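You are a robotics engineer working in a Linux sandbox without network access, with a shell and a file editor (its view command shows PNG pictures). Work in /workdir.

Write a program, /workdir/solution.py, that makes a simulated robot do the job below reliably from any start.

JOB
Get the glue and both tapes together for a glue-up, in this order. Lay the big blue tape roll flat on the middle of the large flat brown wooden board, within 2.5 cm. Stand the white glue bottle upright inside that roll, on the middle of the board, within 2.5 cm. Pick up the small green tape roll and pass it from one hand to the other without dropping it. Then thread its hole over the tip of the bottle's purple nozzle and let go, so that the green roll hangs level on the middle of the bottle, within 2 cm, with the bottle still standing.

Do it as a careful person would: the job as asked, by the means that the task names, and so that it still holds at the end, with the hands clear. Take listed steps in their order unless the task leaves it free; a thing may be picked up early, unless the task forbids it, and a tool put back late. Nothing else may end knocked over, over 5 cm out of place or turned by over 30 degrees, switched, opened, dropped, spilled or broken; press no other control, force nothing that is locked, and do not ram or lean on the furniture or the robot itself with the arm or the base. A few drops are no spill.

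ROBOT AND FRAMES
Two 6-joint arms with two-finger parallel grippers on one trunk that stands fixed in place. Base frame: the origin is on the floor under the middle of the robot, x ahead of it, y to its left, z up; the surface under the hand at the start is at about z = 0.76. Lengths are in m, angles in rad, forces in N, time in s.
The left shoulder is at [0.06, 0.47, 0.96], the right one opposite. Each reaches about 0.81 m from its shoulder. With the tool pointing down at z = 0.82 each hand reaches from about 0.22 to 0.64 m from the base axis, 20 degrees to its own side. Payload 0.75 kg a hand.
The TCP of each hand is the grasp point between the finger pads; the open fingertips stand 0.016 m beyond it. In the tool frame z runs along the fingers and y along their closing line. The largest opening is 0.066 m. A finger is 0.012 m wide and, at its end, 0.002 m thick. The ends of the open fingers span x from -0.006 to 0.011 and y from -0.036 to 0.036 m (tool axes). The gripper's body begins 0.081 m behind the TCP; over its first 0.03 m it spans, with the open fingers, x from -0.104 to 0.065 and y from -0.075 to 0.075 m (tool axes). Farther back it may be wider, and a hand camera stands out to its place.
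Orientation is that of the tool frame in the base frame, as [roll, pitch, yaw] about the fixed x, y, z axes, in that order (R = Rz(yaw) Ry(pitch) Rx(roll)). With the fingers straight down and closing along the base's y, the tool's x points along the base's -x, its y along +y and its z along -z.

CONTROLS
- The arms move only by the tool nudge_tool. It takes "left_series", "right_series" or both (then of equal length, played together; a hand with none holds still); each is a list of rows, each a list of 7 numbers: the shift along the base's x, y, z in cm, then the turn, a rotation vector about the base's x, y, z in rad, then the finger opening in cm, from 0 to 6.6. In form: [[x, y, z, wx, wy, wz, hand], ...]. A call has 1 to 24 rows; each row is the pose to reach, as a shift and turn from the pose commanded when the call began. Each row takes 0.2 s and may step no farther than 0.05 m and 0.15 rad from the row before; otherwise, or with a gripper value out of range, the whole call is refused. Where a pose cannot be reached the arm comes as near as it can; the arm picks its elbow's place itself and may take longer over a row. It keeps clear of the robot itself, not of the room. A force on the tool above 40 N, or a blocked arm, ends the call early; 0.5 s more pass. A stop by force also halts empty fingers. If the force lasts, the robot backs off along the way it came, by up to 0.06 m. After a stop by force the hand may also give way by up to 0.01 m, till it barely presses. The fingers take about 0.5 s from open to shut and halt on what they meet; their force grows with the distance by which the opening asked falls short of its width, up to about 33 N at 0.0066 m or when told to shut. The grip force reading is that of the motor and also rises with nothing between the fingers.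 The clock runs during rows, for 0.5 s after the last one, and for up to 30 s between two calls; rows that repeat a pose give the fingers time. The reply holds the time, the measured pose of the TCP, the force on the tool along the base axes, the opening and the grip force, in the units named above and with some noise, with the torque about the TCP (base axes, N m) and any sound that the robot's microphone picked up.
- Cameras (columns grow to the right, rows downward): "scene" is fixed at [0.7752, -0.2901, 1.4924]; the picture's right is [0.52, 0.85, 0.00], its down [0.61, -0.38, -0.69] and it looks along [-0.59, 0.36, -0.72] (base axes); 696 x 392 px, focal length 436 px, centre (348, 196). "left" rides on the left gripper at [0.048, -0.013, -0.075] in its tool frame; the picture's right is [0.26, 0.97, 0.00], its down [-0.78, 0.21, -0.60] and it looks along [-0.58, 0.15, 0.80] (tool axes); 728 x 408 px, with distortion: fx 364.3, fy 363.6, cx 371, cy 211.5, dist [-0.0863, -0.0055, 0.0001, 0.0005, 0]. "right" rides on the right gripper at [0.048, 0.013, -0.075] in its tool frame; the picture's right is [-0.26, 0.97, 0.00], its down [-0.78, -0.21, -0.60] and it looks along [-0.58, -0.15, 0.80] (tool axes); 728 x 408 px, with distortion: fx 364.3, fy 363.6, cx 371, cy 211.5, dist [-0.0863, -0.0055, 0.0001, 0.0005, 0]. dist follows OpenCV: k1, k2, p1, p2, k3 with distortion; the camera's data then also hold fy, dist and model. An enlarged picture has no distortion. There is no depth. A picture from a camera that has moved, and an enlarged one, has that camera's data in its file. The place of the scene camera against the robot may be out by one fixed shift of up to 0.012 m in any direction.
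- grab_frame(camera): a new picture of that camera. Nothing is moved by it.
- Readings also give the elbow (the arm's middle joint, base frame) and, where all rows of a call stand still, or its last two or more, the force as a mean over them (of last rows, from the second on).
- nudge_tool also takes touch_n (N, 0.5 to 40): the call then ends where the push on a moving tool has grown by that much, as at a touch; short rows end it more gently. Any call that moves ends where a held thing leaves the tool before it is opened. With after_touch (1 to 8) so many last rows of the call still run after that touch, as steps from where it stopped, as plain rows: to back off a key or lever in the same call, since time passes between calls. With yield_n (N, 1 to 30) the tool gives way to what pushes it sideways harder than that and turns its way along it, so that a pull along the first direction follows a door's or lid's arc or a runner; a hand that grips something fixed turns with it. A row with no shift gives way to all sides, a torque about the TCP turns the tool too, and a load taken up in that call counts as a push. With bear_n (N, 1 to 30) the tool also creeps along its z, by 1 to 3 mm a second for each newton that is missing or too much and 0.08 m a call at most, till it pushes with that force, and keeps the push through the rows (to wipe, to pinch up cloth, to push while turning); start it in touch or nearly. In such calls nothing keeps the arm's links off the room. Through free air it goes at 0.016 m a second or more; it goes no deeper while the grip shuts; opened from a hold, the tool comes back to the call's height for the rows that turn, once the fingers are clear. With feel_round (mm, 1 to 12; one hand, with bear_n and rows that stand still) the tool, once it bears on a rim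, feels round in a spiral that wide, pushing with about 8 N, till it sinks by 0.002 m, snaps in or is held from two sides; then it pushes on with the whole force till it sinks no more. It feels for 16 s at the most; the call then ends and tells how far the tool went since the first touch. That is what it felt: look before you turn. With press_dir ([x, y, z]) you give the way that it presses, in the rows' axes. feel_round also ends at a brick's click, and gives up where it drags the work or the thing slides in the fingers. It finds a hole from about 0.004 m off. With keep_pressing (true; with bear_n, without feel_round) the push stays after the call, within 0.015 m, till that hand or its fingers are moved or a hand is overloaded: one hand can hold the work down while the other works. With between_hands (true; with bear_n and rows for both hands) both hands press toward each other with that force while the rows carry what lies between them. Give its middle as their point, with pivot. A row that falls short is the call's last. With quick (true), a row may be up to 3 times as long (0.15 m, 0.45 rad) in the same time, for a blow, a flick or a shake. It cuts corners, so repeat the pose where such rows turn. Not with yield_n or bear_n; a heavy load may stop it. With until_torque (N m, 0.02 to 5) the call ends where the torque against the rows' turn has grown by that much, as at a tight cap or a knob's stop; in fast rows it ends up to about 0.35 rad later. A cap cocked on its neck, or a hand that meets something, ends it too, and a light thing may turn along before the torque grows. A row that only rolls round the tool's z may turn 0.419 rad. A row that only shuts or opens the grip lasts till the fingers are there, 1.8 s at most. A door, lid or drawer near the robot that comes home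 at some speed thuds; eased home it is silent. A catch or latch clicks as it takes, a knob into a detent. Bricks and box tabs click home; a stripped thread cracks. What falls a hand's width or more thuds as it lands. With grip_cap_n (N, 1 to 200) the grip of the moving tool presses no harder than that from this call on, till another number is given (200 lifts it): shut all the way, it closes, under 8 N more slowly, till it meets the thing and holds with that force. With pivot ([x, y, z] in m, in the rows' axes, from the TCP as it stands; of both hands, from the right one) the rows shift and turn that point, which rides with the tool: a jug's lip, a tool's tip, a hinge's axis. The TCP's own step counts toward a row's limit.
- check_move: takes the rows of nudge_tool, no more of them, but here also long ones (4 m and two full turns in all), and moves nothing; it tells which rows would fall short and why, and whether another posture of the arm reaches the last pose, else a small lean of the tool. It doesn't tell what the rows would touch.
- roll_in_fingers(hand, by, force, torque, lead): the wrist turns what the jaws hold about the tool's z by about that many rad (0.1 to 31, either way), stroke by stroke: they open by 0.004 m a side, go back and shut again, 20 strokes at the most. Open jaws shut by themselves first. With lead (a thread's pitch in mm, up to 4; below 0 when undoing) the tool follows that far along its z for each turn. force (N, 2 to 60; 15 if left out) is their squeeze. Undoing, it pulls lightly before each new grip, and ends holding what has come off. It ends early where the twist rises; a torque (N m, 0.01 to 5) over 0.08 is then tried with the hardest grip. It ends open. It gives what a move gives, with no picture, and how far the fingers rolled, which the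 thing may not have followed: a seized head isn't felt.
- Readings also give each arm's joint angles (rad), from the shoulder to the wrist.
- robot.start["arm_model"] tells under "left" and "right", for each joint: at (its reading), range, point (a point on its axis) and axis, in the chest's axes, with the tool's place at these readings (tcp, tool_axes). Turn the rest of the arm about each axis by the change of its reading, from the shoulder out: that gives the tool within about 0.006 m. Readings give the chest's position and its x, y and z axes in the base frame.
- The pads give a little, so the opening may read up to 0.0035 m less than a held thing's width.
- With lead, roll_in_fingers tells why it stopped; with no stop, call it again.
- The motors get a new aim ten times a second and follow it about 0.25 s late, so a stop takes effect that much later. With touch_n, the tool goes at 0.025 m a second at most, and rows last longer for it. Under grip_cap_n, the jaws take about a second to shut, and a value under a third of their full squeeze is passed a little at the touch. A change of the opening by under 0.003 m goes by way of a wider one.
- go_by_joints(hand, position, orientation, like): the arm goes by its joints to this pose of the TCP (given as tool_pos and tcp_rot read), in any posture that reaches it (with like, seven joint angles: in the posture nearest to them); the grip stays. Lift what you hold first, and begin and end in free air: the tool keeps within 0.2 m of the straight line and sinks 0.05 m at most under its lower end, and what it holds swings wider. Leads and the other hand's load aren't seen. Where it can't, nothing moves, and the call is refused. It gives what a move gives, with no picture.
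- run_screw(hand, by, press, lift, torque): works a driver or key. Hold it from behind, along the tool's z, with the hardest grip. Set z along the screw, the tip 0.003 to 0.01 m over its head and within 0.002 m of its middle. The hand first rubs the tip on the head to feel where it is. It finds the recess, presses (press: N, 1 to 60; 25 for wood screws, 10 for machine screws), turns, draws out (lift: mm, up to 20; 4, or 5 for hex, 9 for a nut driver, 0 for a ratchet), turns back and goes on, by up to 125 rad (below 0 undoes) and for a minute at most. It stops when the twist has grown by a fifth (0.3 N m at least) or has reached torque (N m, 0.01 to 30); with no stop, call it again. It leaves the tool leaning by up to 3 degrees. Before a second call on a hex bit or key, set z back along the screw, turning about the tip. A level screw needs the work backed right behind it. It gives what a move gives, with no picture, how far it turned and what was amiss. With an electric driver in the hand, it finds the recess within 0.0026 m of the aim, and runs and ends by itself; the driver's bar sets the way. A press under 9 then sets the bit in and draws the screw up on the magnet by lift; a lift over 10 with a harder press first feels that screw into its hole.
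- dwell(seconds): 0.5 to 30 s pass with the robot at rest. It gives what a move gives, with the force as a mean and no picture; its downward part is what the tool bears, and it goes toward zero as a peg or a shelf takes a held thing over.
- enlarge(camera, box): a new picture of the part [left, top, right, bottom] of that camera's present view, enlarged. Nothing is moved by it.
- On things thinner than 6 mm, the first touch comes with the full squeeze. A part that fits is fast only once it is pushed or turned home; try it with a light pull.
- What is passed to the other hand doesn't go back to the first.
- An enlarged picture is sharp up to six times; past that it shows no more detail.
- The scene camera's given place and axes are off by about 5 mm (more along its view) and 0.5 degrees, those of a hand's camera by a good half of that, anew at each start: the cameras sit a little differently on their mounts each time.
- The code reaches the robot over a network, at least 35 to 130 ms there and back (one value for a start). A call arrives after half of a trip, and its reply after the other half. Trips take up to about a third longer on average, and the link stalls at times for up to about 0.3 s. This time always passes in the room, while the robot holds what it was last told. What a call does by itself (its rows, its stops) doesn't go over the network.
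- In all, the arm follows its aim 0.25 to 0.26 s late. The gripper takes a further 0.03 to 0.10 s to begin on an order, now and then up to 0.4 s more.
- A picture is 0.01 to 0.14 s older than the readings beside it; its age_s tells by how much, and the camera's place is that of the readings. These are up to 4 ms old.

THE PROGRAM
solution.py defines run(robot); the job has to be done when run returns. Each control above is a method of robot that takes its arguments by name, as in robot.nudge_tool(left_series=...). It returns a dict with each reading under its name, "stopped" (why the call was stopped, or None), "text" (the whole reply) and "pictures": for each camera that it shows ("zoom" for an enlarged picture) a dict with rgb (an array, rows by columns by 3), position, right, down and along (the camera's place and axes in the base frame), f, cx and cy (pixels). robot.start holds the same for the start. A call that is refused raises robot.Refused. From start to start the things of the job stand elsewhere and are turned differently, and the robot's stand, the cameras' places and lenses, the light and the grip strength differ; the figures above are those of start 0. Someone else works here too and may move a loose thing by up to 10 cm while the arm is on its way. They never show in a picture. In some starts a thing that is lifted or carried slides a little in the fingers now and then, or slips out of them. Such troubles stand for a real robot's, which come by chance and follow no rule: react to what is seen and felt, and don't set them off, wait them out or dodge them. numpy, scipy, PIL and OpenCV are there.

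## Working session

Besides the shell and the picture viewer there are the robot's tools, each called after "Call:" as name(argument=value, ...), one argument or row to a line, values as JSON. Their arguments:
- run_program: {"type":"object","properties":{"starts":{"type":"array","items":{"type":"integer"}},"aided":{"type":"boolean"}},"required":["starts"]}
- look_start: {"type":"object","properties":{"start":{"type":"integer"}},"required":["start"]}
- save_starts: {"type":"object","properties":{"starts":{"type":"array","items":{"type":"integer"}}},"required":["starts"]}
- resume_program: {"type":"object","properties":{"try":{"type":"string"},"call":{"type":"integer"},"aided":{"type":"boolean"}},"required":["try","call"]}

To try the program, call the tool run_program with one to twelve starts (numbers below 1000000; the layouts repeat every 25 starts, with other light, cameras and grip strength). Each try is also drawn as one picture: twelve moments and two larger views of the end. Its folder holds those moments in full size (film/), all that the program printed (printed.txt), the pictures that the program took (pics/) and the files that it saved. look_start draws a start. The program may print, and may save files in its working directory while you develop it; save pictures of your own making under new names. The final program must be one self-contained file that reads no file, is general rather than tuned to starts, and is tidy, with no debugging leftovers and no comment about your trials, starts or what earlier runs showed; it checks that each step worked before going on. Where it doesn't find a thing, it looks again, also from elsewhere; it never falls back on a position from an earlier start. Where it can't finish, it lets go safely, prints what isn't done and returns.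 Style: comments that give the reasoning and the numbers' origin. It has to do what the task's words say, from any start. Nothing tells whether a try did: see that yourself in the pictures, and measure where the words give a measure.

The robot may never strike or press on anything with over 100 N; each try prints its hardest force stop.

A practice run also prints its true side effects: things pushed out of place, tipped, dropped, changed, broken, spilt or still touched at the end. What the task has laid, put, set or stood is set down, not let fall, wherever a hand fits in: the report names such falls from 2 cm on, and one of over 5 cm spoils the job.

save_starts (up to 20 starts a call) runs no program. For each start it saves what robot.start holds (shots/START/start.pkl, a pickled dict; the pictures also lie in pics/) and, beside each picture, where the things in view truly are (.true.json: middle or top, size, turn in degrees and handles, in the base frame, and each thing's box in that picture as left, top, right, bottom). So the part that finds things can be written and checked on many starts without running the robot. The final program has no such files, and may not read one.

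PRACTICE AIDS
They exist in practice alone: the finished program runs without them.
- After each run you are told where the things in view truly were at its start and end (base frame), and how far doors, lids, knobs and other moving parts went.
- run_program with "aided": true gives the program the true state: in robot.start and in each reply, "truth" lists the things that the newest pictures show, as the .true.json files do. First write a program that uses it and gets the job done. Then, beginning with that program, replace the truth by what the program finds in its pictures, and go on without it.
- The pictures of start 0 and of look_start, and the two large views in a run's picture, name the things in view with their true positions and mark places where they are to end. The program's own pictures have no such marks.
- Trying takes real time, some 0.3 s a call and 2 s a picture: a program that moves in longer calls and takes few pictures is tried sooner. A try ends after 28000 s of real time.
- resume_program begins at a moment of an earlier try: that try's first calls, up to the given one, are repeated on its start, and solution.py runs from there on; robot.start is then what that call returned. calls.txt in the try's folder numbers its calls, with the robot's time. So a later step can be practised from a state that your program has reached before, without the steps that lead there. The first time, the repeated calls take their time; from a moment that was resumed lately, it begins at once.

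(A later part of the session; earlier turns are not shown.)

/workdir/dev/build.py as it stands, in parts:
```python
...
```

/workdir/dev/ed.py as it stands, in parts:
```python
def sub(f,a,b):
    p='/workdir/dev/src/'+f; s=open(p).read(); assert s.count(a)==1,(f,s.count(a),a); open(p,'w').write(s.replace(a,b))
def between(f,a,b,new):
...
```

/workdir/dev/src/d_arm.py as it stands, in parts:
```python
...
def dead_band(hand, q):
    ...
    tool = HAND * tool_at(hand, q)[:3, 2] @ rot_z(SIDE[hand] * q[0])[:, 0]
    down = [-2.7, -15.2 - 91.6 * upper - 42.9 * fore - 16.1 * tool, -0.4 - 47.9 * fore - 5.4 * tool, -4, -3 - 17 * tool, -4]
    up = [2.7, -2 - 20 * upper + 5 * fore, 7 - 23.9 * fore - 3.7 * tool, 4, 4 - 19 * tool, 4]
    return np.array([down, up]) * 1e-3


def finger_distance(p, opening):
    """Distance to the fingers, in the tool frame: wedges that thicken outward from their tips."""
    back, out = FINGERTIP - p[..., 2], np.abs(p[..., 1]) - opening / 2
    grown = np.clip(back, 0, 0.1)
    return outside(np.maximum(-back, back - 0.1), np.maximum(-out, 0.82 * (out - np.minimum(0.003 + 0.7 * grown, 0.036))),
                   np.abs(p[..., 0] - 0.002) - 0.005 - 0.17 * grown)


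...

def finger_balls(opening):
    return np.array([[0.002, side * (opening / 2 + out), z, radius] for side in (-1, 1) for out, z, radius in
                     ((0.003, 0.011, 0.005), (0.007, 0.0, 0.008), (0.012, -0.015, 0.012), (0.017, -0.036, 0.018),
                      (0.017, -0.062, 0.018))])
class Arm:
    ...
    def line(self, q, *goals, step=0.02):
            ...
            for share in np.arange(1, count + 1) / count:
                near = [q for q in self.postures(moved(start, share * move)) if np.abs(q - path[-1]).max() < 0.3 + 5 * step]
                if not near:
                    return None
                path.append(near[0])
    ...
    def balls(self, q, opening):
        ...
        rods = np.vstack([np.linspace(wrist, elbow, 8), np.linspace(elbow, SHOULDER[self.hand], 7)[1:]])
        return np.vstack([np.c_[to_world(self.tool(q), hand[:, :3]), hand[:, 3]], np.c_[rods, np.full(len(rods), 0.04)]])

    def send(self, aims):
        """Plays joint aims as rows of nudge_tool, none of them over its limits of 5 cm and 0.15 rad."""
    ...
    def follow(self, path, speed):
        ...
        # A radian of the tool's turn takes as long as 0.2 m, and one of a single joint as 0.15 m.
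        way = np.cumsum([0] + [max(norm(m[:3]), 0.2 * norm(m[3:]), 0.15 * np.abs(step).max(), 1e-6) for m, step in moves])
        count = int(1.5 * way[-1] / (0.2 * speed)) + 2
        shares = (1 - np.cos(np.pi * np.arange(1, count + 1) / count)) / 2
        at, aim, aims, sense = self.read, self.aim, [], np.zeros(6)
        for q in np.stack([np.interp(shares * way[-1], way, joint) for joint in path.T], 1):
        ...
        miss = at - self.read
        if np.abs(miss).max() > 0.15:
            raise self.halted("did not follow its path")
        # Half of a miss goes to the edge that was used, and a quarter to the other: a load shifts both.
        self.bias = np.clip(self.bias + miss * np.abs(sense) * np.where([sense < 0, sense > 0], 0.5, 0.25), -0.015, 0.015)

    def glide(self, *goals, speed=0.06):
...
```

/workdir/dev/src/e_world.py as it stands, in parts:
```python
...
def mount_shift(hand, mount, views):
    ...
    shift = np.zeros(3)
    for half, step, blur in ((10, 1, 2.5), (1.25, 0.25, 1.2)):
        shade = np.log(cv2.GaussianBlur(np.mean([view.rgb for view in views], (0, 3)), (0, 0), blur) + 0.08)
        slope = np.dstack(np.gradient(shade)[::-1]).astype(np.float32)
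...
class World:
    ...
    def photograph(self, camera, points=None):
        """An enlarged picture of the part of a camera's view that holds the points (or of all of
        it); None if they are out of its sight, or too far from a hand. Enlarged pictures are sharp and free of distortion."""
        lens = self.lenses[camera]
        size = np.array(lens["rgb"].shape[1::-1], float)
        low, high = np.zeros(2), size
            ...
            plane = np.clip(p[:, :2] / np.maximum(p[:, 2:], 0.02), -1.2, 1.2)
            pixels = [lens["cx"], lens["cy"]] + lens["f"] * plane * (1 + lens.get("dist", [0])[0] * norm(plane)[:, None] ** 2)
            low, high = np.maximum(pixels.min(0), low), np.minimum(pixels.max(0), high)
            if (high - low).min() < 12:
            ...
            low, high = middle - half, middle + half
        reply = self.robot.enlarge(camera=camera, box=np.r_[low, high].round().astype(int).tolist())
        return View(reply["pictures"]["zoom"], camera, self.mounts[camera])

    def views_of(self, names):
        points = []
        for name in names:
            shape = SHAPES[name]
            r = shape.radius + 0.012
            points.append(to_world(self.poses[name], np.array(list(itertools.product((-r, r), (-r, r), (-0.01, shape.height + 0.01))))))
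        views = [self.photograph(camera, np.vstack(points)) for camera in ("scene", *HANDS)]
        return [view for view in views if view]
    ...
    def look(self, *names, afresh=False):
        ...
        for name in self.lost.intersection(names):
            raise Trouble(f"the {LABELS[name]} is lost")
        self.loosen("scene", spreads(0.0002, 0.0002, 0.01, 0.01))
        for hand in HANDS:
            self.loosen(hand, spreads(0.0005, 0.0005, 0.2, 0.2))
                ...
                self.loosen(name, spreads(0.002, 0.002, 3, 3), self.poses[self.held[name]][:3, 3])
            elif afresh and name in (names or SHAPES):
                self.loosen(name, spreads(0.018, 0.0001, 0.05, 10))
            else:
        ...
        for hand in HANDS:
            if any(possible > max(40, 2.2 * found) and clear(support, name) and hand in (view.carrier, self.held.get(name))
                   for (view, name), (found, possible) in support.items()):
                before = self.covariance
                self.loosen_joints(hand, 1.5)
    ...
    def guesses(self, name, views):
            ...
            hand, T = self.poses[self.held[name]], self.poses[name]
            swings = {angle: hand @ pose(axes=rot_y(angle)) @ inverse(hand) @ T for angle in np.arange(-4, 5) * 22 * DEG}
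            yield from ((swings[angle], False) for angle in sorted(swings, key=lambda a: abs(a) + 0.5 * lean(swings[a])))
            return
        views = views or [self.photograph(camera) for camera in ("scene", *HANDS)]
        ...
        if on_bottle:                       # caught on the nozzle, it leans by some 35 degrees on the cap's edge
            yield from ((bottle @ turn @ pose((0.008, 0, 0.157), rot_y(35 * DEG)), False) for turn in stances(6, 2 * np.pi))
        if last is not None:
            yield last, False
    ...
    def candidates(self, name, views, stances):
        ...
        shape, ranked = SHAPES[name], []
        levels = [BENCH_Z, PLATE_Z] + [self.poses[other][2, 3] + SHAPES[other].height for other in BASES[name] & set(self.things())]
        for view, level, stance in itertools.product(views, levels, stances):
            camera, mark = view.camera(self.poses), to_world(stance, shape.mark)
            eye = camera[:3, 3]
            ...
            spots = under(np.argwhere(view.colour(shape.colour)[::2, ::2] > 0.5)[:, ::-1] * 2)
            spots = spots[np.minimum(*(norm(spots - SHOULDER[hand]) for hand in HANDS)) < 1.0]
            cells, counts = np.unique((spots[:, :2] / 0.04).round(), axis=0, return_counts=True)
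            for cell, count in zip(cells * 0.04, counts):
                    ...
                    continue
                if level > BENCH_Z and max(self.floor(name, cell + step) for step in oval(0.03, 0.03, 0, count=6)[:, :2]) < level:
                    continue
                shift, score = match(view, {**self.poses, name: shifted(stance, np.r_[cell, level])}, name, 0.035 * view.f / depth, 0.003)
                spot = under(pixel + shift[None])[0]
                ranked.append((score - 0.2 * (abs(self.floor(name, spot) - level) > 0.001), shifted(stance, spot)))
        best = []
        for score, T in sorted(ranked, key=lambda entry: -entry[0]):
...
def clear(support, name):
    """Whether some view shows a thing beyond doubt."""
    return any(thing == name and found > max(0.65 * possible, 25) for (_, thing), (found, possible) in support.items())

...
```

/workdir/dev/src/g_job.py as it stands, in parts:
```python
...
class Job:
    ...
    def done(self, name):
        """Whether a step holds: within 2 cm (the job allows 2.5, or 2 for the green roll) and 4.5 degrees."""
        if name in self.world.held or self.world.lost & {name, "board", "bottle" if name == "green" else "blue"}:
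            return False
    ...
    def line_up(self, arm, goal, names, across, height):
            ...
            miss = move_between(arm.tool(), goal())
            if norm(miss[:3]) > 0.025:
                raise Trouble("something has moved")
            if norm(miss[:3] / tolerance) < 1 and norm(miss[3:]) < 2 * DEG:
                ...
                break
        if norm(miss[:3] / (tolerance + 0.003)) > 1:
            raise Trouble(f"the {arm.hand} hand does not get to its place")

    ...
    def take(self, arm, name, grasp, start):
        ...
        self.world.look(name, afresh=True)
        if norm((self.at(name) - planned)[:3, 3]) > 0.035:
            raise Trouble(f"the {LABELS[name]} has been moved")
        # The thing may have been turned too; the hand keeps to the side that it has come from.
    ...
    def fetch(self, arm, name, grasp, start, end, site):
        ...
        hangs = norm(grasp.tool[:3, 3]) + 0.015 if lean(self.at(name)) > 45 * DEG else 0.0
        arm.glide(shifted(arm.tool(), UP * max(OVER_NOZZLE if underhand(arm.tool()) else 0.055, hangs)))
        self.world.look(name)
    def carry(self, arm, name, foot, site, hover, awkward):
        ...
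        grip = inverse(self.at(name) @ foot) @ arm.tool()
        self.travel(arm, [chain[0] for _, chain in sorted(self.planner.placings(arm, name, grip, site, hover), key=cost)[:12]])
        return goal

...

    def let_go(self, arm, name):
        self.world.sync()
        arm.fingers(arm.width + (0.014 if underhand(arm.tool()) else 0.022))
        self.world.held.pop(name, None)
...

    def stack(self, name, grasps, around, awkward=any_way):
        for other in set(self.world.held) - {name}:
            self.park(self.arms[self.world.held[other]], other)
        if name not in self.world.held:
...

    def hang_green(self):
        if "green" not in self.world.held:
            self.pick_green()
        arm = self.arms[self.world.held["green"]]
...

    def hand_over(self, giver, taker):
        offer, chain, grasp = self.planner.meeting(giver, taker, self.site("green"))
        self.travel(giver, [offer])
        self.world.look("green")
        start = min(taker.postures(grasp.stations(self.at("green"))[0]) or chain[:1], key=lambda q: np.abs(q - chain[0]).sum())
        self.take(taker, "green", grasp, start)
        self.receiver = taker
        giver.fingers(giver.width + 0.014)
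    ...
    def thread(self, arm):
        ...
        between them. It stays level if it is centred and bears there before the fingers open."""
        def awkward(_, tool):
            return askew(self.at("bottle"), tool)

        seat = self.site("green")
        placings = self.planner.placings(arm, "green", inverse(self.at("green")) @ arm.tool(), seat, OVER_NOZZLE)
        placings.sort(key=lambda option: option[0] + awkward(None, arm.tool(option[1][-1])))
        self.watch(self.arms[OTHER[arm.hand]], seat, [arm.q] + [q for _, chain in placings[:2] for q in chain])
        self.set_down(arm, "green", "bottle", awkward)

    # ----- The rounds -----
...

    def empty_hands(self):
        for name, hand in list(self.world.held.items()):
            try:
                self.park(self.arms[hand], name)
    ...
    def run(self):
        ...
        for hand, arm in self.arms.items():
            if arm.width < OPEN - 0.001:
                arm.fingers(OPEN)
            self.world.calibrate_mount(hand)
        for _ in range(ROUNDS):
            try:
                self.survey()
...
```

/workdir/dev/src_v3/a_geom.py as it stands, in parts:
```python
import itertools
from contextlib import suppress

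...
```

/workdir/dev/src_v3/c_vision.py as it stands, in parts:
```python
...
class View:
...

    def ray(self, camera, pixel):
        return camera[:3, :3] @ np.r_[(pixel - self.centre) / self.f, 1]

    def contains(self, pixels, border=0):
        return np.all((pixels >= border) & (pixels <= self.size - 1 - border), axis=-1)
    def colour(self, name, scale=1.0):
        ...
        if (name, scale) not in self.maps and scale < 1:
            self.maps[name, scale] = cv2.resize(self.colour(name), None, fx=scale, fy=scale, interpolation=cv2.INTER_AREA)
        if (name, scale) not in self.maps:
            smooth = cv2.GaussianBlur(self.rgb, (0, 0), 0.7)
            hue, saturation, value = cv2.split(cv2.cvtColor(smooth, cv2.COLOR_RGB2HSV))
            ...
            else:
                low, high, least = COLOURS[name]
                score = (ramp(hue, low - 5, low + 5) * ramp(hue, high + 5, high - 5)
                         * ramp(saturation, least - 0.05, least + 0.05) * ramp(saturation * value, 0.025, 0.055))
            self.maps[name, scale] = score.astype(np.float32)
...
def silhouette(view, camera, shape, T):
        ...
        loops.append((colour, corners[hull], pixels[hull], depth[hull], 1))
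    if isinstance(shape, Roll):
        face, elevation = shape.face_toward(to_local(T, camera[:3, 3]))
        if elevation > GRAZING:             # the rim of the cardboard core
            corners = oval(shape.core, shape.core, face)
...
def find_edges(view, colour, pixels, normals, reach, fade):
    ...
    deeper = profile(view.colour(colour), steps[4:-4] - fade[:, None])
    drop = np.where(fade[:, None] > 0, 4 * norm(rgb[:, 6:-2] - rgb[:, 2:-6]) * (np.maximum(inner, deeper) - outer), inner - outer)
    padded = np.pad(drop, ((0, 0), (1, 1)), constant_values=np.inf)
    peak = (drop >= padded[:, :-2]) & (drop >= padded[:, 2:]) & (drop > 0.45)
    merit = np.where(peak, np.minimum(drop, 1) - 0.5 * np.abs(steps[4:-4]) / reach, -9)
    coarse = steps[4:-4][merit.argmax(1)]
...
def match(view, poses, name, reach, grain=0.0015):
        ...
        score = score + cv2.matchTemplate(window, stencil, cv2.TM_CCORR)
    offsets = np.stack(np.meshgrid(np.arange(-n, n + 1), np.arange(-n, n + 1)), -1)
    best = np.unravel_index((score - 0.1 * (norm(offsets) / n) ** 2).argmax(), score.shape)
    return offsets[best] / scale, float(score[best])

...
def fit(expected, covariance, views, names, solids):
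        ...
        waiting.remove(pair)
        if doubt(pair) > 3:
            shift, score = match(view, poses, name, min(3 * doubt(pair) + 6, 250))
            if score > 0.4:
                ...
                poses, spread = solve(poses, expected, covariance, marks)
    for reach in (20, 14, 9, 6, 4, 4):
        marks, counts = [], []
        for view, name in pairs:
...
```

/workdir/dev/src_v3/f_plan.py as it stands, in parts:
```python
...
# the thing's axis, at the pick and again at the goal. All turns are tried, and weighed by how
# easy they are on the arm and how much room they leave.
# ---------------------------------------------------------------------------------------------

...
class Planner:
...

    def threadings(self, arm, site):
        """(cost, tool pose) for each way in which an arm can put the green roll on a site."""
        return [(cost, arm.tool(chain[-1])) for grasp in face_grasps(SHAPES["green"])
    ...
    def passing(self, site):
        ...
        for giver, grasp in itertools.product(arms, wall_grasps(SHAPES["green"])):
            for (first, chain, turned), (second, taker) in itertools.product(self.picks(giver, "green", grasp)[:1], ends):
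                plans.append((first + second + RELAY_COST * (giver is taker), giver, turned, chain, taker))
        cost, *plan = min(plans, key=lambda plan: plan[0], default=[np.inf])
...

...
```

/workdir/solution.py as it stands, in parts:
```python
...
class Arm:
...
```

```bash
cd /workdir && rm -rf dev/src_v4 && cp -r dev/src dev/src_v4 && cp solution.py dev/sol_v4.py && cat > dev/tidy1.py <<'E'
import sys; sys.path.insert(0,'/workdir/dev')
from ed import sub
A,B,C,D,E_,F,G='a_geom.py','b_things.py','c_vision.py','d_arm.py','e_world.py','f_plan.py','g_job.py'
sub(A,'import itertools\nfrom contextlib','''"""Sets up a glue-up with two arms: the blue roll goes on the board, the bottle into the blue roll,
and the green roll from one hand to the other and then over the bottle's nozzle.

The fits are close (3 mm between the cap and the green roll's hole), while a hand may lie 2 cm and
some degrees off its readings, and the force readings are mostly friction. So the work is done by
sight: the things' outlines are fitted to the pictures of all three cameras, the idle hand is put
where its camera helps most, and every approach is corrected in stages until the pictures agree.

Lengths are in m and angles in rad, in the base frame, unless a comment says otherwise.
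"""
import itertools
from contextlib''')

# --- vision
sub(C,'''    def ray(self, camera, pixel):
        return camera[:3, :3] @ np.r_[(pixel - self.centre) / self.f, 1]

''','')
sub(C,'''            self.maps[name, scale] = cv2.resize(self.colour(name), None, fx=scale, fy=scale, interpolation=cv2.INTER_AREA)
''','''            self.maps[name, scale] = cv2.resize(self.colour(name), None, fx=scale, fy=scale,
                                                interpolation=cv2.INTER_AREA)
''')
sub(C,'''                low, high, least = COLOURS[name]
''','''                low, high, least = COLOURS[name]
                # Soft limits keep grain from fraying an edge; in near black, hue means nothing.
''')
sub(C,'''    drop = np.where(fade[:, None] > 0, 4 * norm(rgb[:, 6:-2] - rgb[:, 2:-6]) * (np.maximum(inner, deeper) - outer), inner - outer)
''','''    sharp = 4 * norm(rgb[:, 6:-2] - rgb[:, 2:-6]) * (np.maximum(inner, deeper) - outer)
    drop = np.where(fade[:, None] > 0, sharp, inner - outer)
''')
sub(C,'''    peak = (drop >= padded[:, :-2]) & (drop >= padded[:, 2:]) & (drop > 0.45)
''','''    peak = (drop >= padded[:, :-2]) & (drop >= padded[:, 2:]) & (drop > 0.45)      # about half of a full step
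''')
sub(C,'''    if isinstance(shape, Roll):
        face, elevation = shape.face_toward(to_local(T, camera[:3, 3]))
        if elevation > GRAZING: ''','''    if isinstance(shape, Roll):
        face, elevation = shape.face_toward(to_local(T, camera[:3, 3]))
        if elevation > GRAZING: ''')
sub(C,'''    offsets = np.stack(np.meshgrid(np.arange(-n, n + 1), np.arange(-n, n + 1)), -1)
''','''    offsets = np.stack(np.meshgrid(np.arange(-n, n + 1), np.arange(-n, n + 1)), -1)
    # A perfect match scores 1; of two that are about as good, the nearer is taken.
''')
sub(C,'''        if doubt(pair) > 3:
''','''        if doubt(pair) > 3:                 # within 3 px, the edges are found without this
''')
sub(C,'''    for reach in (20, 14, 9, 6, 4, 4):
''','''    for reach in (20, 14, 9, 6, 4, 4):      # pixels; the search narrows as the fit closes in
''')

# --- arm
sub(D,'''    down = [-2.7, -15.2 - 91.6 * upper - 42.9 * fore - 16.1 * tool, -0.4 - 47.9 * fore - 5.4 * tool, -4, -3 - 17 * tool, -4]
    up = [2.7, -2 - 20 * upper + 5 * fore, 7 - 23.9 * fore - 3.7 * tool, 4, 4 - 19 * tool, 4]
''','''    down = [-2.7, -15.2 - 91.6 * upper - 42.9 * fore - 16.1 * tool, -0.4 - 47.9 * fore - 5.4 * tool,
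            -4, -3 - 17 * tool, -4]
    up = [2.7, -2 - 20 * upper + 5 * fore, 7 - 23.9 * fore - 3.7 * tool,
          4, 4 - 19 * tool, 4]
''')
sub(D,'''    """Distance to the fingers, in the tool frame: wedges that thicken outward from their tips."""
''','''    """Distance to the fingers, in the tool frame: wedges that thicken outward from their tips,
    with the slopes that the hand cameras show."""
''')
sub(D,'''    return outside(np.maximum(-back, back - 0.1), np.maximum(-out, 0.82 * (out - np.minimum(0.003 + 0.7 * grown, 0.036))),
''','''    return outside(np.maximum(-back, back - 0.1),
                   np.maximum(-out, 0.82 * (out - np.minimum(0.003 + 0.7 * grown, 0.036))),
''')
sub(D,'''def finger_balls(opening):
''','''def finger_balls(opening):
    """Ten balls that fill those wedges."""
''')
sub(D,'''                near = [q for q in self.postures(moved(start, share * move)) if np.abs(q - path[-1]).max() < 0.3 + 5 * step]
''','''                near = [q for q in self.postures(moved(start, share * move))
                        if np.abs(q - path[-1]).max() < 0.3 + 5 * step]
''')
sub(D,'''        return np.vstack([np.c_[to_world(self.tool(q), hand[:, :3]), hand[:, 3]], np.c_[rods, np.full(len(rods), 0.04)]])
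''','''        return np.vstack([np.c_[to_world(self.tool(q), hand[:, :3]), hand[:, 3]],
                          np.c_[rods, np.full(len(rods), 0.04)]])
''')
sub(D,'''        way = np.cumsum([0] + [max(norm(m[:3]), 0.2 * norm(m[3:]), 0.15 * np.abs(step).max(), 1e-6) for m, step in moves])
        count = int(1.5 * way[-1] / (0.2 * speed)) + 2
''','''        way = np.cumsum([0] + [max(norm(m[:3]), 0.2 * norm(m[3:]), 0.15 * np.abs(step).max(), 1e-6)
                               for m, step in moves])
        count = int(1.5 * way[-1] / (0.2 * speed)) + 2      # a row takes 0.2 s; easing takes half as long again
''')
sub(D,'''        if np.abs(miss).max() > 0.15:
''','''        if np.abs(miss).max() > 0.15:       # well over twice the widest dead band
''')
sub(D,'''        self.bias = np.clip(self.bias + miss * np.abs(sense) * np.where([sense < 0, sense > 0], 0.5, 0.25), -0.015, 0.015)
''','''        # The cap keeps a blocked arm from pressing harder and harder.
        gain = np.where([sense < 0, sense > 0], 0.5, 0.25)
        self.bias = np.clip(self.bias + miss * np.abs(sense) * gain, -0.015, 0.015)
''')

# --- world
sub(E_,'''    for half, step, blur in ((10, 1, 2.5), (1.25, 0.25, 1.2)):
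''','''    for half, step, blur in ((10, 1, 2.5), (1.25, 0.25, 1.2)):      # mm, mm, px: coarse, then fine
''')
sub(E_,'''        it); None if they are out of its sight, or too far from a hand. Enlarged pictures are sharp and free of distortion."""
''','''        it); None if they are out of its sight, or too far from a hand. Enlarged pictures are
        sharp and free of distortion."""
''')
sub(E_,'''            pixels = [lens["cx"], lens["cy"]] + lens["f"] * plane * (1 + lens.get("dist", [0])[0] * norm(plane)[:, None] ** 2)
''','''            distortion = 1 + lens.get("dist", [0])[0] * norm(plane)[:, None] ** 2
            pixels = [lens["cx"], lens["cy"]] + lens["f"] * plane * distortion
''')
sub(E_,'''        reply = self.robot.enlarge(camera=camera, box=np.r_[low, high].round().astype(int).tolist())
''','''        try:
            reply = self.robot.enlarge(camera=camera, box=np.r_[low, high].round().astype(int).tolist())
        except self.robot.Refused as refusal:
            raise Trouble(f"the {camera} camera gave no picture: {refusal}") from refusal
''')
sub(E_,'''    def views_of(self, names):
        points = []
''','''    def views_of(self, names):
        """Pictures of the things, with about a centimetre around them, from each camera that has them in view."""
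        points = []
''')
sub(E_,'''            points.append(to_world(self.poses[name], np.array(list(itertools.product((-r, r), (-r, r), (-0.01, shape.height + 0.01))))))
''','''            box = np.array(list(itertools.product((-r, r), (-r, r), (-0.01, shape.height + 0.01))))
            points.append(to_world(self.poses[name], box))
''')
sub(E_,'''            raise Trouble(f"the {LABELS[name]} is lost")
''','''            raise Trouble(f"the {LABELS[name]} is lost")
        # A little slack everywhere lets new pictures outweigh old ones.
''')
sub(E_,'''            elif afresh and name in (names or SHAPES):
''','''            elif afresh and name in (names or SHAPES):      # the fit then reaches 5 cm; beyond, the search does
''')
sub(E_,'''            if any(possible > max(40, 2.2 * found) and clear(support, name) and hand in (view.carrier, self.held.get(name))
''','''            if any(possible > max(40, 2.2 * found) and clear(support, name)
                   and hand in (view.carrier, self.held.get(name))
''')
sub(E_,'''            swings = {angle: hand @ pose(axes=rot_y(angle)) @ inverse(hand) @ T for angle in np.arange(-4, 5) * 22 * DEG}
            yield from ((swings[angle], False) for angle in sorted(swings, key=lambda a: abs(a) + 0.5 * lean(swings[a])))
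''','''            swings = {a: hand @ pose(axes=rot_y(a)) @ inverse(hand) @ T for a in np.arange(-4, 5) * 22 * DEG}
            yield from ((swings[a], False) for a in sorted(swings, key=lambda a: abs(a) + 0.5 * lean(swings[a])))
''')
sub(E_,'''            yield from ((bottle @ turn @ pose((0.008, 0, 0.157), rot_y(35 * DEG)), False) for turn in stances(6, 2 * np.pi))
''','''            caught = pose((0.008, 0, 0.157), rot_y(35 * DEG))
            yield from ((bottle @ turn @ caught, False) for turn in stances(6, 2 * np.pi))
''')
sub(E_,'''        levels = [BENCH_Z, PLATE_Z] + [self.poses[other][2, 3] + SHAPES[other].height for other in BASES[name] & set(self.things())]
''','''        levels = [BENCH_Z, PLATE_Z] + [self.poses[other][2, 3] + SHAPES[other].height
                                       for other in BASES[name] & set(self.things())]
''')
sub(E_,'''            spots = spots[np.minimum(*(norm(spots - SHOULDER[hand]) for hand in HANDS)) < 1.0]
''','''            spots = spots[np.minimum(*(norm(spots - SHOULDER[hand]) for hand in HANDS)) < 1.0]     # reach is 0.81
''')
sub(E_,'''                if level > BENCH_Z and max(self.floor(name, cell + step) for step in oval(0.03, 0.03, 0, count=6)[:, :2]) < level:
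                    continue
                shift, score = match(view, {**self.poses, name: shifted(stance, np.r_[cell, level])}, name, 0.035 * view.f / depth, 0.003)
''','''                around = cell + oval(0.03, 0.03, 0, count=6)[:, :2]
                if level > BENCH_Z and max(self.floor(name, point) for point in around) < level:
                    continue
                poses = {**self.poses, name: shifted(stance, np.r_[cell, level])}
                shift, score = match(view, poses, name, 0.035 * view.f / depth, 0.003)
''')
sub(E_,'''                ranked.append((score - 0.2 * (abs(self.floor(name, spot) - level) > 0.001), shifted(stance, spot)))
''','''                floating = abs(self.floor(name, spot) - level) > 0.001
                ranked.append((score - 0.2 * floating, shifted(stance, spot)))
''')
sub(E_,'''    """Whether some view shows a thing beyond doubt."""
''','''    """Whether some view shows a thing beyond doubt: two thirds of its outline do not fit by chance."""
''')

# --- planning
sub(F,'''# easy they are on the arm and how much room they leave.
''','''# easy they are on the arm and how much room they leave. The weights are a matter of judgement:
# a cost of 1 is a slight drawback, and one of 10 is taken only for want of anything better.
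''')
sub(F,'''            for (first, chain, turned), (second, taker) in itertools.product(self.picks(giver, "green", grasp)[:1], ends):
''','''            picks = self.picks(giver, "green", grasp)[:1]
            for (first, chain, turned), (second, taker) in itertools.product(picks, ends):
''')
sub(F,'''                plans += [(first + second + 0.3 * np.abs(start[-1] - end[0]).sum() + awkward(tool @ inverse(turned.tool), tool),
                           arm, turned, start, end) for first, start, turned in picks]
''','''                plans += [(first + second + 0.3 * np.abs(start[-1] - end[0]).sum()
                           + awkward(tool @ inverse(turned.tool), tool), arm, turned, start, end)
                          for first, start, turned in picks]
''')
sub(F,'''            if name != "bottle" or next(''','''            # The bottle is carried upright all the way: tipped, it would swing about its cap.
            if name != "bottle" or next(''')
sub(F,'''        for first, last in ((0, 0), (0.25, 0), (0, 0.25), (0.25, 0.25), (0.6, 0.25), (0.25, 0.6), (0.6, 0.6), (1.0, 1.0)):
''','''        for first, last in ((0, 0), (0.25, 0), (0, 0.25), (0.25, 0.25), (0.6, 0.25), (0.25, 0.6), (0.6, 0.6), (1, 1)):
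''')
sub(F,'''        world, other = self.world, self.world.arms[OTHER[arm.hand]]
        load, others, balls, T = world.load(arm.hand), other.balls(other.q, other.width), arm.balls(q, arm.width), arm.tool(q)
''','''        world, other, load = self.world, self.world.arms[OTHER[arm.hand]], self.world.load(arm.hand)
        others, balls, T = other.balls(other.q, other.width), arm.balls(q, arm.width), arm.tool(q)
''')
sub(F,'''            gaps += [points[:, 2].min() - CLUTTER_Z + 0.02, stand_distance(points).min(), ball_distance(points, others).min()]
            gaps += [SHAPES[thing].distance(to_local(world.poses[thing], points)).min() for thing in world.things() if thing != name]
''','''            gaps += [points[:, 2].min() - CLUTTER_Z + 0.02, stand_distance(points).min(),
                     ball_distance(points, others).min()]
            gaps += [SHAPES[thing].distance(to_local(world.poses[thing], points)).min()
                     for thing in world.things() if thing != name]
''')
sub(F,'''        """A way with 3 cm of room to the first of the postures that has one, else the roomiest.
        Near its ends, which may be tight by design, the gaps count for more."""
''','''        """A way with 3 cm of room (a hand may be 2 cm off) to the first of the postures that has one,
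        else the roomiest. Near its ends, which may be tight by design, the gaps count for more."""
''')
sub(F,'''                room = min(self.gap(arm, q) + max(0.03 - 0.5 * norm(arm.tool(q)[:3, 3] - ends).min(), 0) for q in dense(way))
''','''                room = min(self.gap(arm, q) + max(0.03 - 0.5 * norm(arm.tool(q)[:3, 3] - ends).min(), 0)
                           for q in dense(way))
''')
sub(F,'''        grasps = [(grasp, sorted([(cost + askew(self.world.poses["bottle"], taker.tool(chain[-1])), chain) for cost, chain
                                  in self.placings(taker, "green", grasp.tool, site, OVER_NOZZLE)], key=lambda option: option[0]))
                  for grasp in face_grasps(SHAPES["green"])]
''','''        grasps = [(grasp, self.square_placings(taker, grasp.tool, site)) for grasp in face_grasps(SHAPES["green"])]
''')
sub(F,'''    def threadings(self, arm, site):
''','''    def square_placings(self, arm, grip, site):
        """The placings of the green roll, weighed also by how squarely the hand faces the bottle."""
        return sorted([(cost + askew(self.world.poses["bottle"], arm.tool(chain[-1])), chain) for cost, chain
                       in self.placings(arm, "green", grip, site, OVER_NOZZLE)], key=lambda option: option[0])

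    def threadings(self, arm, site):
''')
sub(F,'''                    cost = (first + second + placings[0][0] + 5 * distance + 10 * rise + (max(0.012 - gap, 0) / 0.003) ** 2
                            + (max(0.05 - body_gap, 0) / 0.012) ** 2 + 0.3 * np.abs(chain[-1] - placings[0][1][0]).sum())
''','''                    # The fingers must come close, on a roll of 62 mm; the bodies need not.
                    cost = (first + second + placings[0][0] + 5 * distance + 10 * rise
                            + (max(0.012 - gap, 0) / 0.003) ** 2 + (max(0.05 - body_gap, 0) / 0.012) ** 2
                            + 0.3 * np.abs(chain[-1] - placings[0][1][0]).sum())
''')

# --- job
sub(G,'''        """Whether a step holds: within 2 cm (the job allows 2.5, or 2 for the green roll) and 4.5 degrees."""
''','''        """Whether a step holds: level within 4.5 degrees, and within 2 cm where the job allows 2.5,
        or 1 cm where it allows 2. The rest is left for the error of the measurement."""
''')
sub(G,'''            if norm(miss[:3]) > 0.025:
''','''            if norm(miss[:3]) > 0.025:      # more than a hand is ever off after a look
''')
sub(G,'''        if norm(miss[:3] / (tolerance + 0.003)) > 1:
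''','''        if norm(miss[:3] / (tolerance + 0.003)) > 1:        # the soft joints give way by 3 mm without harm
''')
sub(G,'''        if norm((self.at(name) - planned)[:3, 3]) > 0.035:
''','''        if norm((self.at(name) - planned)[:3, 3]) > 0.035:      # beyond the room that the plan has left
''')
sub(G,'''        arm.glide(shifted(arm.tool(), UP * max(''','''        # A thing is lifted over the clutter, and the green roll from the bottle over the nozzle.
        arm.glide(shifted(arm.tool(), UP * max(''')
sub(G,'''        self.travel(arm, [chain[0] for _, chain in sorted(self.planner.placings(arm, name, grip, site, hover), key=cost)[:12]])
''','''        placings = sorted(self.planner.placings(arm, name, grip, site, hover), key=cost)
        self.travel(arm, [chain[0] for _, chain in placings[:12]])
''')
sub(G,'''    def let_go(self, arm, name):
''','''    def let_go(self, arm, name):
        """Opens only so far that neither finger meets the far side of a hole, or what lies below."""
''')
sub(G,'''    def stack(self, name, grasps, around, awkward=any_way):
''','''    def stack(self, name, grasps, around, awkward=any_way):
        """Puts a thing on or in `around`, whether it lies about or is in a hand already."""
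''')
sub(G,'''    def hang_green(self):
''','''    def hang_green(self):
        """The roll is picked up by its wall and taken over by its faces, which frees its hole."""
''')
sub(G,'''    def hand_over(self, giver, taker):
''','''    def hand_over(self, giver, taker):
        """The giver opens only after the taker's fingers have closed to the roll's height."""
''')
sub(G,'''        start = min(taker.postures(grasp.stations(self.at("green"))[0]) or chain[:1], key=lambda q: np.abs(q - chain[0]).sum())
        self.take(taker, "green", grasp, start)
''','''        starts = taker.postures(grasp.stations(self.at("green"))[0]) or chain[:1]
        self.take(taker, "green", grasp, min(starts, key=lambda q: np.abs(q - chain[0]).sum()))
''')
sub(G,'''        def awkward(_, tool):
            return askew(self.at("bottle"), tool)

        seat = self.site("green")
        placings = self.planner.placings(arm, "green", inverse(self.at("green")) @ arm.tool(), seat, OVER_NOZZLE)
        placings.sort(key=lambda option: option[0] + awkward(None, arm.tool(option[1][-1])))
        self.watch(self.arms[OTHER[arm.hand]], seat, [arm.q] + [q for _, chain in placings[:2] for q in chain])
        self.set_down(arm, "green", "bottle", awkward)
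''','''        seat = self.site("green")
        placings = self.planner.square_placings(arm, inverse(self.at("green")) @ arm.tool(), seat)
        self.watch(self.arms[OTHER[arm.hand]], seat, [arm.q] + [q for _, chain in placings[:2] for q in chain])
        self.set_down(arm, "green", "bottle", lambda _, tool: askew(self.at("bottle"), tool))
''')
sub(G,'''    def empty_hands(self):
''','''    def empty_hands(self):
        """Puts down whatever is held, so that nothing is let fall."""
''')
E
python3 dev/tidy1.py && python3 dev/build.py && awk 'length>120{print NR": "length}' solution.py; grep -n "ray(" dev/*.py dev/src/*.py | grep -v array | head; python3 - <<'E'
import ast,difflib
def norm(p):
    t=ast.parse(open(p).read())
    for n in ast.walk(t):
        if isinstance(n,(ast.FunctionDef,ast.ClassDef,ast.Module)) and ast.get_docstring(n) is not None: n.body=n.body[1:] or [ast.Pass()]
    return ast.unparse(t).splitlines()
print('\n'.join(l for l in difflib.unified_diff(norm('/workdir/dev/sol_v4.py'),norm('/workdir/solution.py'),n=0,lineterm='') if not l.startswith('@@')))
E
```

```text
1745 lines
dev/an8.py:19:        d=ray(*px); d/=norm(d); o=M[:3,3]-[0,side*w/2,0]; P=np.eye(3)-np.outer(d,d); A.append(P); B.append(P@o)
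dev/an8.py:22:def onplane(px,y): d=ray(*px); return (M[:3,3]+d*(y-M[1,3])/d[1])*1000
dev/an9.py:17:def ony(px,y): d=ray(*px); return M[:3,3]+d*(y-M[1,3])/d[1]
dev/an9.py:18:def onz(px,z): d=ray(*px); return M[:3,3]+d*(z-M[2,3])/d[2]
dev/sol_v4.py:254:    def ray(self, camera, pixel):
dev/tidy1.py:18:sub(C,'''    def ray(self, camera, pixel):
--- 
+++ 
-
-    def ray(self, camera, pixel):
-        return camera[:3, :3] @ np.r_[(pixel - self.centre) / self.f, 1]
-    drop = np.where(fade[:, None] > 0, 4 * norm(rgb[:, 6:-2] - rgb[:, 2:-6]) * (np.maximum(inner, deeper) - outer), inner - outer)
+    sharp = 4 * norm(rgb[:, 6:-2] - rgb[:, 2:-6]) * (np.maximum(inner, deeper) - outer)
+    drop = np.where(fade[:, None] > 0, sharp, inner - outer)
-        self.bias = np.clip(self.bias + miss * np.abs(sense) * np.where([sense < 0, sense > 0], 0.5, 0.25), -0.015, 0.015)
+        gain = np.where([sense < 0, sense > 0], 0.5, 0.25)
+        self.bias = np.clip(self.bias + miss * np.abs(sense) * gain, -0.015, 0.015)
-            pixels = [lens['cx'], lens['cy']] + lens['f'] * plane * (1 + lens.get('dist', [0])[0] * norm(plane)[:, None] ** 2)
+            distortion = 1 + lens.get('dist', [0])[0] * norm(plane)[:, None] ** 2
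+            pixels = [lens['cx'], lens['cy']] + lens['f'] * plane * distortion
-        reply = self.robot.enlarge(camera=camera, box=np.r_[low, high].round().astype(int).tolist())
+        try:
+            reply = self.robot.enlarge(camera=camera, box=np.r_[low, high].round().astype(int).tolist())
+        except self.robot.Refused as refusal:
+            raise Trouble(f'the {camera} camera gave no picture: {refusal}') from refusal
-            points.append(to_world(self.poses[name], np.array(list(itertools.product((-r, r), (-r, r), (-0.01, shape.height + 0.01))))))
+            box = np.array(list(itertools.product((-r, r), (-r, r), (-0.01, shape.height + 0.01))))
+            points.append(to_world(self.poses[name], box))
-            swings = {angle: hand @ pose(axes=rot_y(angle)) @ inverse(hand) @ T for angle in np.arange(-4, 5) * 22 * DEG}
-            yield from ((swings[angle], False) for angle in sorted(swings, key=lambda a: abs(a) + 0.5 * lean(swings[a])))
+            swings = {a: hand @ pose(axes=rot_y(a)) @ inverse(hand) @ T for a in np.arange(-4, 5) * 22 * DEG}
+            yield from ((swings[a], False) for a in sorted(swings, key=lambda a: abs(a) + 0.5 * lean(swings[a])))
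-            yield from ((bottle @ turn @ pose((0.008, 0, 0.157), rot_y(35 * DEG)), False) for turn in stances(6, 2 * np.pi))
+            caught = pose((0.008, 0, 0.157), rot_y(35 * DEG))
+            yield from ((bottle @ turn @ caught, False) for turn in stances(6, 2 * np.pi))
-                if level > BENCH_Z and max((self.floor(name, cell + step) for step in oval(0.03, 0.03, 0, count=6)[:, :2])) < level:
+                around = cell + oval(0.03, 0.03, 0, count=6)[:, :2]
+                if level > BENCH_Z and max((self.floor(name, point) for point in around)) < level:
-                shift, score = match(view, {**self.poses, name: shifted(stance, np.r_[cell, level])}, name, 0.035 * view.f / depth, 0.003)
+                poses = {**self.poses, name: shifted(stance, np.r_[cell, level])}
+                shift, score = match(view, poses, name, 0.035 * view.f / depth, 0.003)
-                ranked.append((score - 0.2 * (abs(self.floor(name, spot) - level) > 0.001), shifted(stance, spot)))
+                floating = abs(self.floor(name, spot) - level) > 0.001
+                ranked.append((score - 0.2 * floating, shifted(stance, spot)))
+    def square_placings(self, arm, grip, site):
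+        return sorted([(cost + askew(self.world.poses['bottle'], arm.tool(chain[-1])), chain) for cost, chain in self.placings(arm, 'green', grip, site, OVER_NOZZLE)], key=lambda option: option[0])
+
-            for (first, chain, turned), (second, taker) in itertools.product(self.picks(giver, 'green', grasp)[:1], ends):
+            picks = self.picks(giver, 'green', grasp)[:1]
+            for (first, chain, turned), (second, taker) in itertools.product(picks, ends):
-        for first, last in ((0, 0), (0.25, 0), (0, 0.25), (0.25, 0.25), (0.6, 0.25), (0.25, 0.6), (0.6, 0.6), (1.0, 1.0)):
+        for first, last in ((0, 0), (0.25, 0), (0, 0.25), (0.25, 0.25), (0.6, 0.25), (0.25, 0.6), (0.6, 0.6), (1, 1)):
-        world, other = (self.world, self.world.arms[OTHER[arm.hand]])
-        load, others, balls, T = (world.load(arm.hand), other.balls(other.q, other.width), arm.balls(q, arm.width), arm.tool(q))
+        world, other, load = (self.world, self.world.arms[OTHER[arm.hand]], self.world.load(arm.hand))
+        others, balls, T = (other.balls(other.q, other.width), arm.balls(q, arm.width), arm.tool(q))
-        grasps = [(grasp, sorted([(cost + askew(self.world.poses['bottle'], taker.tool(chain[-1])), chain) for cost, chain in self.placings(taker, 'green', grasp.tool, site, OVER_NOZZLE)], key=lambda option: option[0])) for grasp in face_grasps(SHAPES['green'])]
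+        grasps = [(grasp, self.square_placings(taker, grasp.tool, site)) for grasp in face_grasps(SHAPES['green'])]
-        self.travel(arm, [chain[0] for _, chain in sorted(self.planner.placings(arm, name, grip, site, hover), key=cost)[:12]])
+        placings = sorted(self.planner.placings(arm, name, grip, site, hover), key=cost)
+        self.travel(arm, [chain[0] for _, chain in placings[:12]])
-        start = min(taker.postures(grasp.stations(self.at('green'))[0]) or chain[:1], key=lambda q: np.abs(q - chain[0]).sum())
-        self.take(taker, 'green', grasp, start)
+        starts = taker.postures(grasp.stations(self.at('green'))[0]) or chain[:1]
+        self.take(taker, 'green', grasp, min(starts, key=lambda q: np.abs(q - chain[0]).sum()))
-
-        def awkward(_, tool):
-            return askew(self.at('bottle'), tool)
-        placings = self.planner.placings(arm, 'green', inverse(self.at('green')) @ arm.tool(), seat, OVER_NOZZLE)
-        placings.sort(key=lambda option: option[0] + awkward(None, arm.tool(option[1][-1])))
+        placings = self.planner.square_placings(arm, inverse(self.at('green')) @ arm.tool(), seat)
-        self.set_down(arm, 'green', 'bottle', awkward)
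+        self.set_down(arm, 'green', 'bottle', lambda _, tool: askew(self.at('bottle'), tool))
```

```bash
cd /workdir && python3 - <<'E'
import sys; sys.path.insert(0,'dev')
from ed import sub
sub('g_job.py','''            if arm.width < OPEN - 0.001:
                arm.fingers(OPEN)
            self.world.calibrate_mount(hand)
        for _ in range(ROUNDS):
''','''            with suppress(Trouble):         # the given mount will do until the next view
                if arm.width < OPEN - 0.001:
                    arm.fingers(OPEN)
                self.world.calibrate_mount(hand)
        for _ in range(ROUNDS):
''')
E
python3 dev/build.py && cp solution.py dev/final_candidate1.py && md5sum solution.py && head -20 solution.py && tail -32 solution.py
```

```text
1746 lines
855191c3fad7941629b484b8d1664b32  solution.py
"""Sets up a glue-up with two arms: the blue roll goes on the board, the bottle into the blue roll,
and the green roll from one hand to the other and then over the bottle's nozzle.

The fits are close (3 mm between the cap and the green roll's hole), while a hand may lie 2 cm and
some degrees off its readings, and the force readings are mostly friction. So the work is done by
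sight: the things' outlines are fitted to the pictures of all three cameras, the idle hand is put
where its camera helps most, and every approach is corrected in stages until the pictures agree.

Lengths are in m and angles in rad, in the base frame, unless a comment says otherwise.
"""
import itertools
from contextlib import suppress

import cv2
import numpy as np
from scipy.spatial.transform import Rotation

DEG = np.pi / 180
UP = np.array([0.0, 0.0, 1.0])
HANDS = ("left", "right")
                self.recover()

    def run(self):
        steps = {"blue": self.lay_blue, "bottle": self.stand_bottle, "green": self.hang_green}
        troubles = []
        for hand, arm in self.arms.items():
            with suppress(Trouble):         # the given mount will do until the next view
                if arm.width < OPEN - 0.001:
                    arm.fingers(OPEN)
                self.world.calibrate_mount(hand)
        for _ in range(ROUNDS):
            try:
                self.survey()
                left = [step for name, step in steps.items() if not self.done(name)]
                if not left:
                    break
                left[0]()
            except Trouble as trouble:
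                print(f"Trouble: {trouble}.")
                troubles.append(str(trouble))
                self.recover()
                if troubles[-5:] == [str(trouble)] * 5:     # more of the same would not help
                    break
                if troubles[-3:] == [str(trouble)] * 3:     # a new grip may get round it
                    self.empty_hands()
        self.empty_hands()
        undone = [text for name, text in STEPS.items() if not self.done(name)]
        print("Not done: " + "; ".join(undone) + "." if undone else "The job is done.")


def run(robot):
    Job(robot).run()
```

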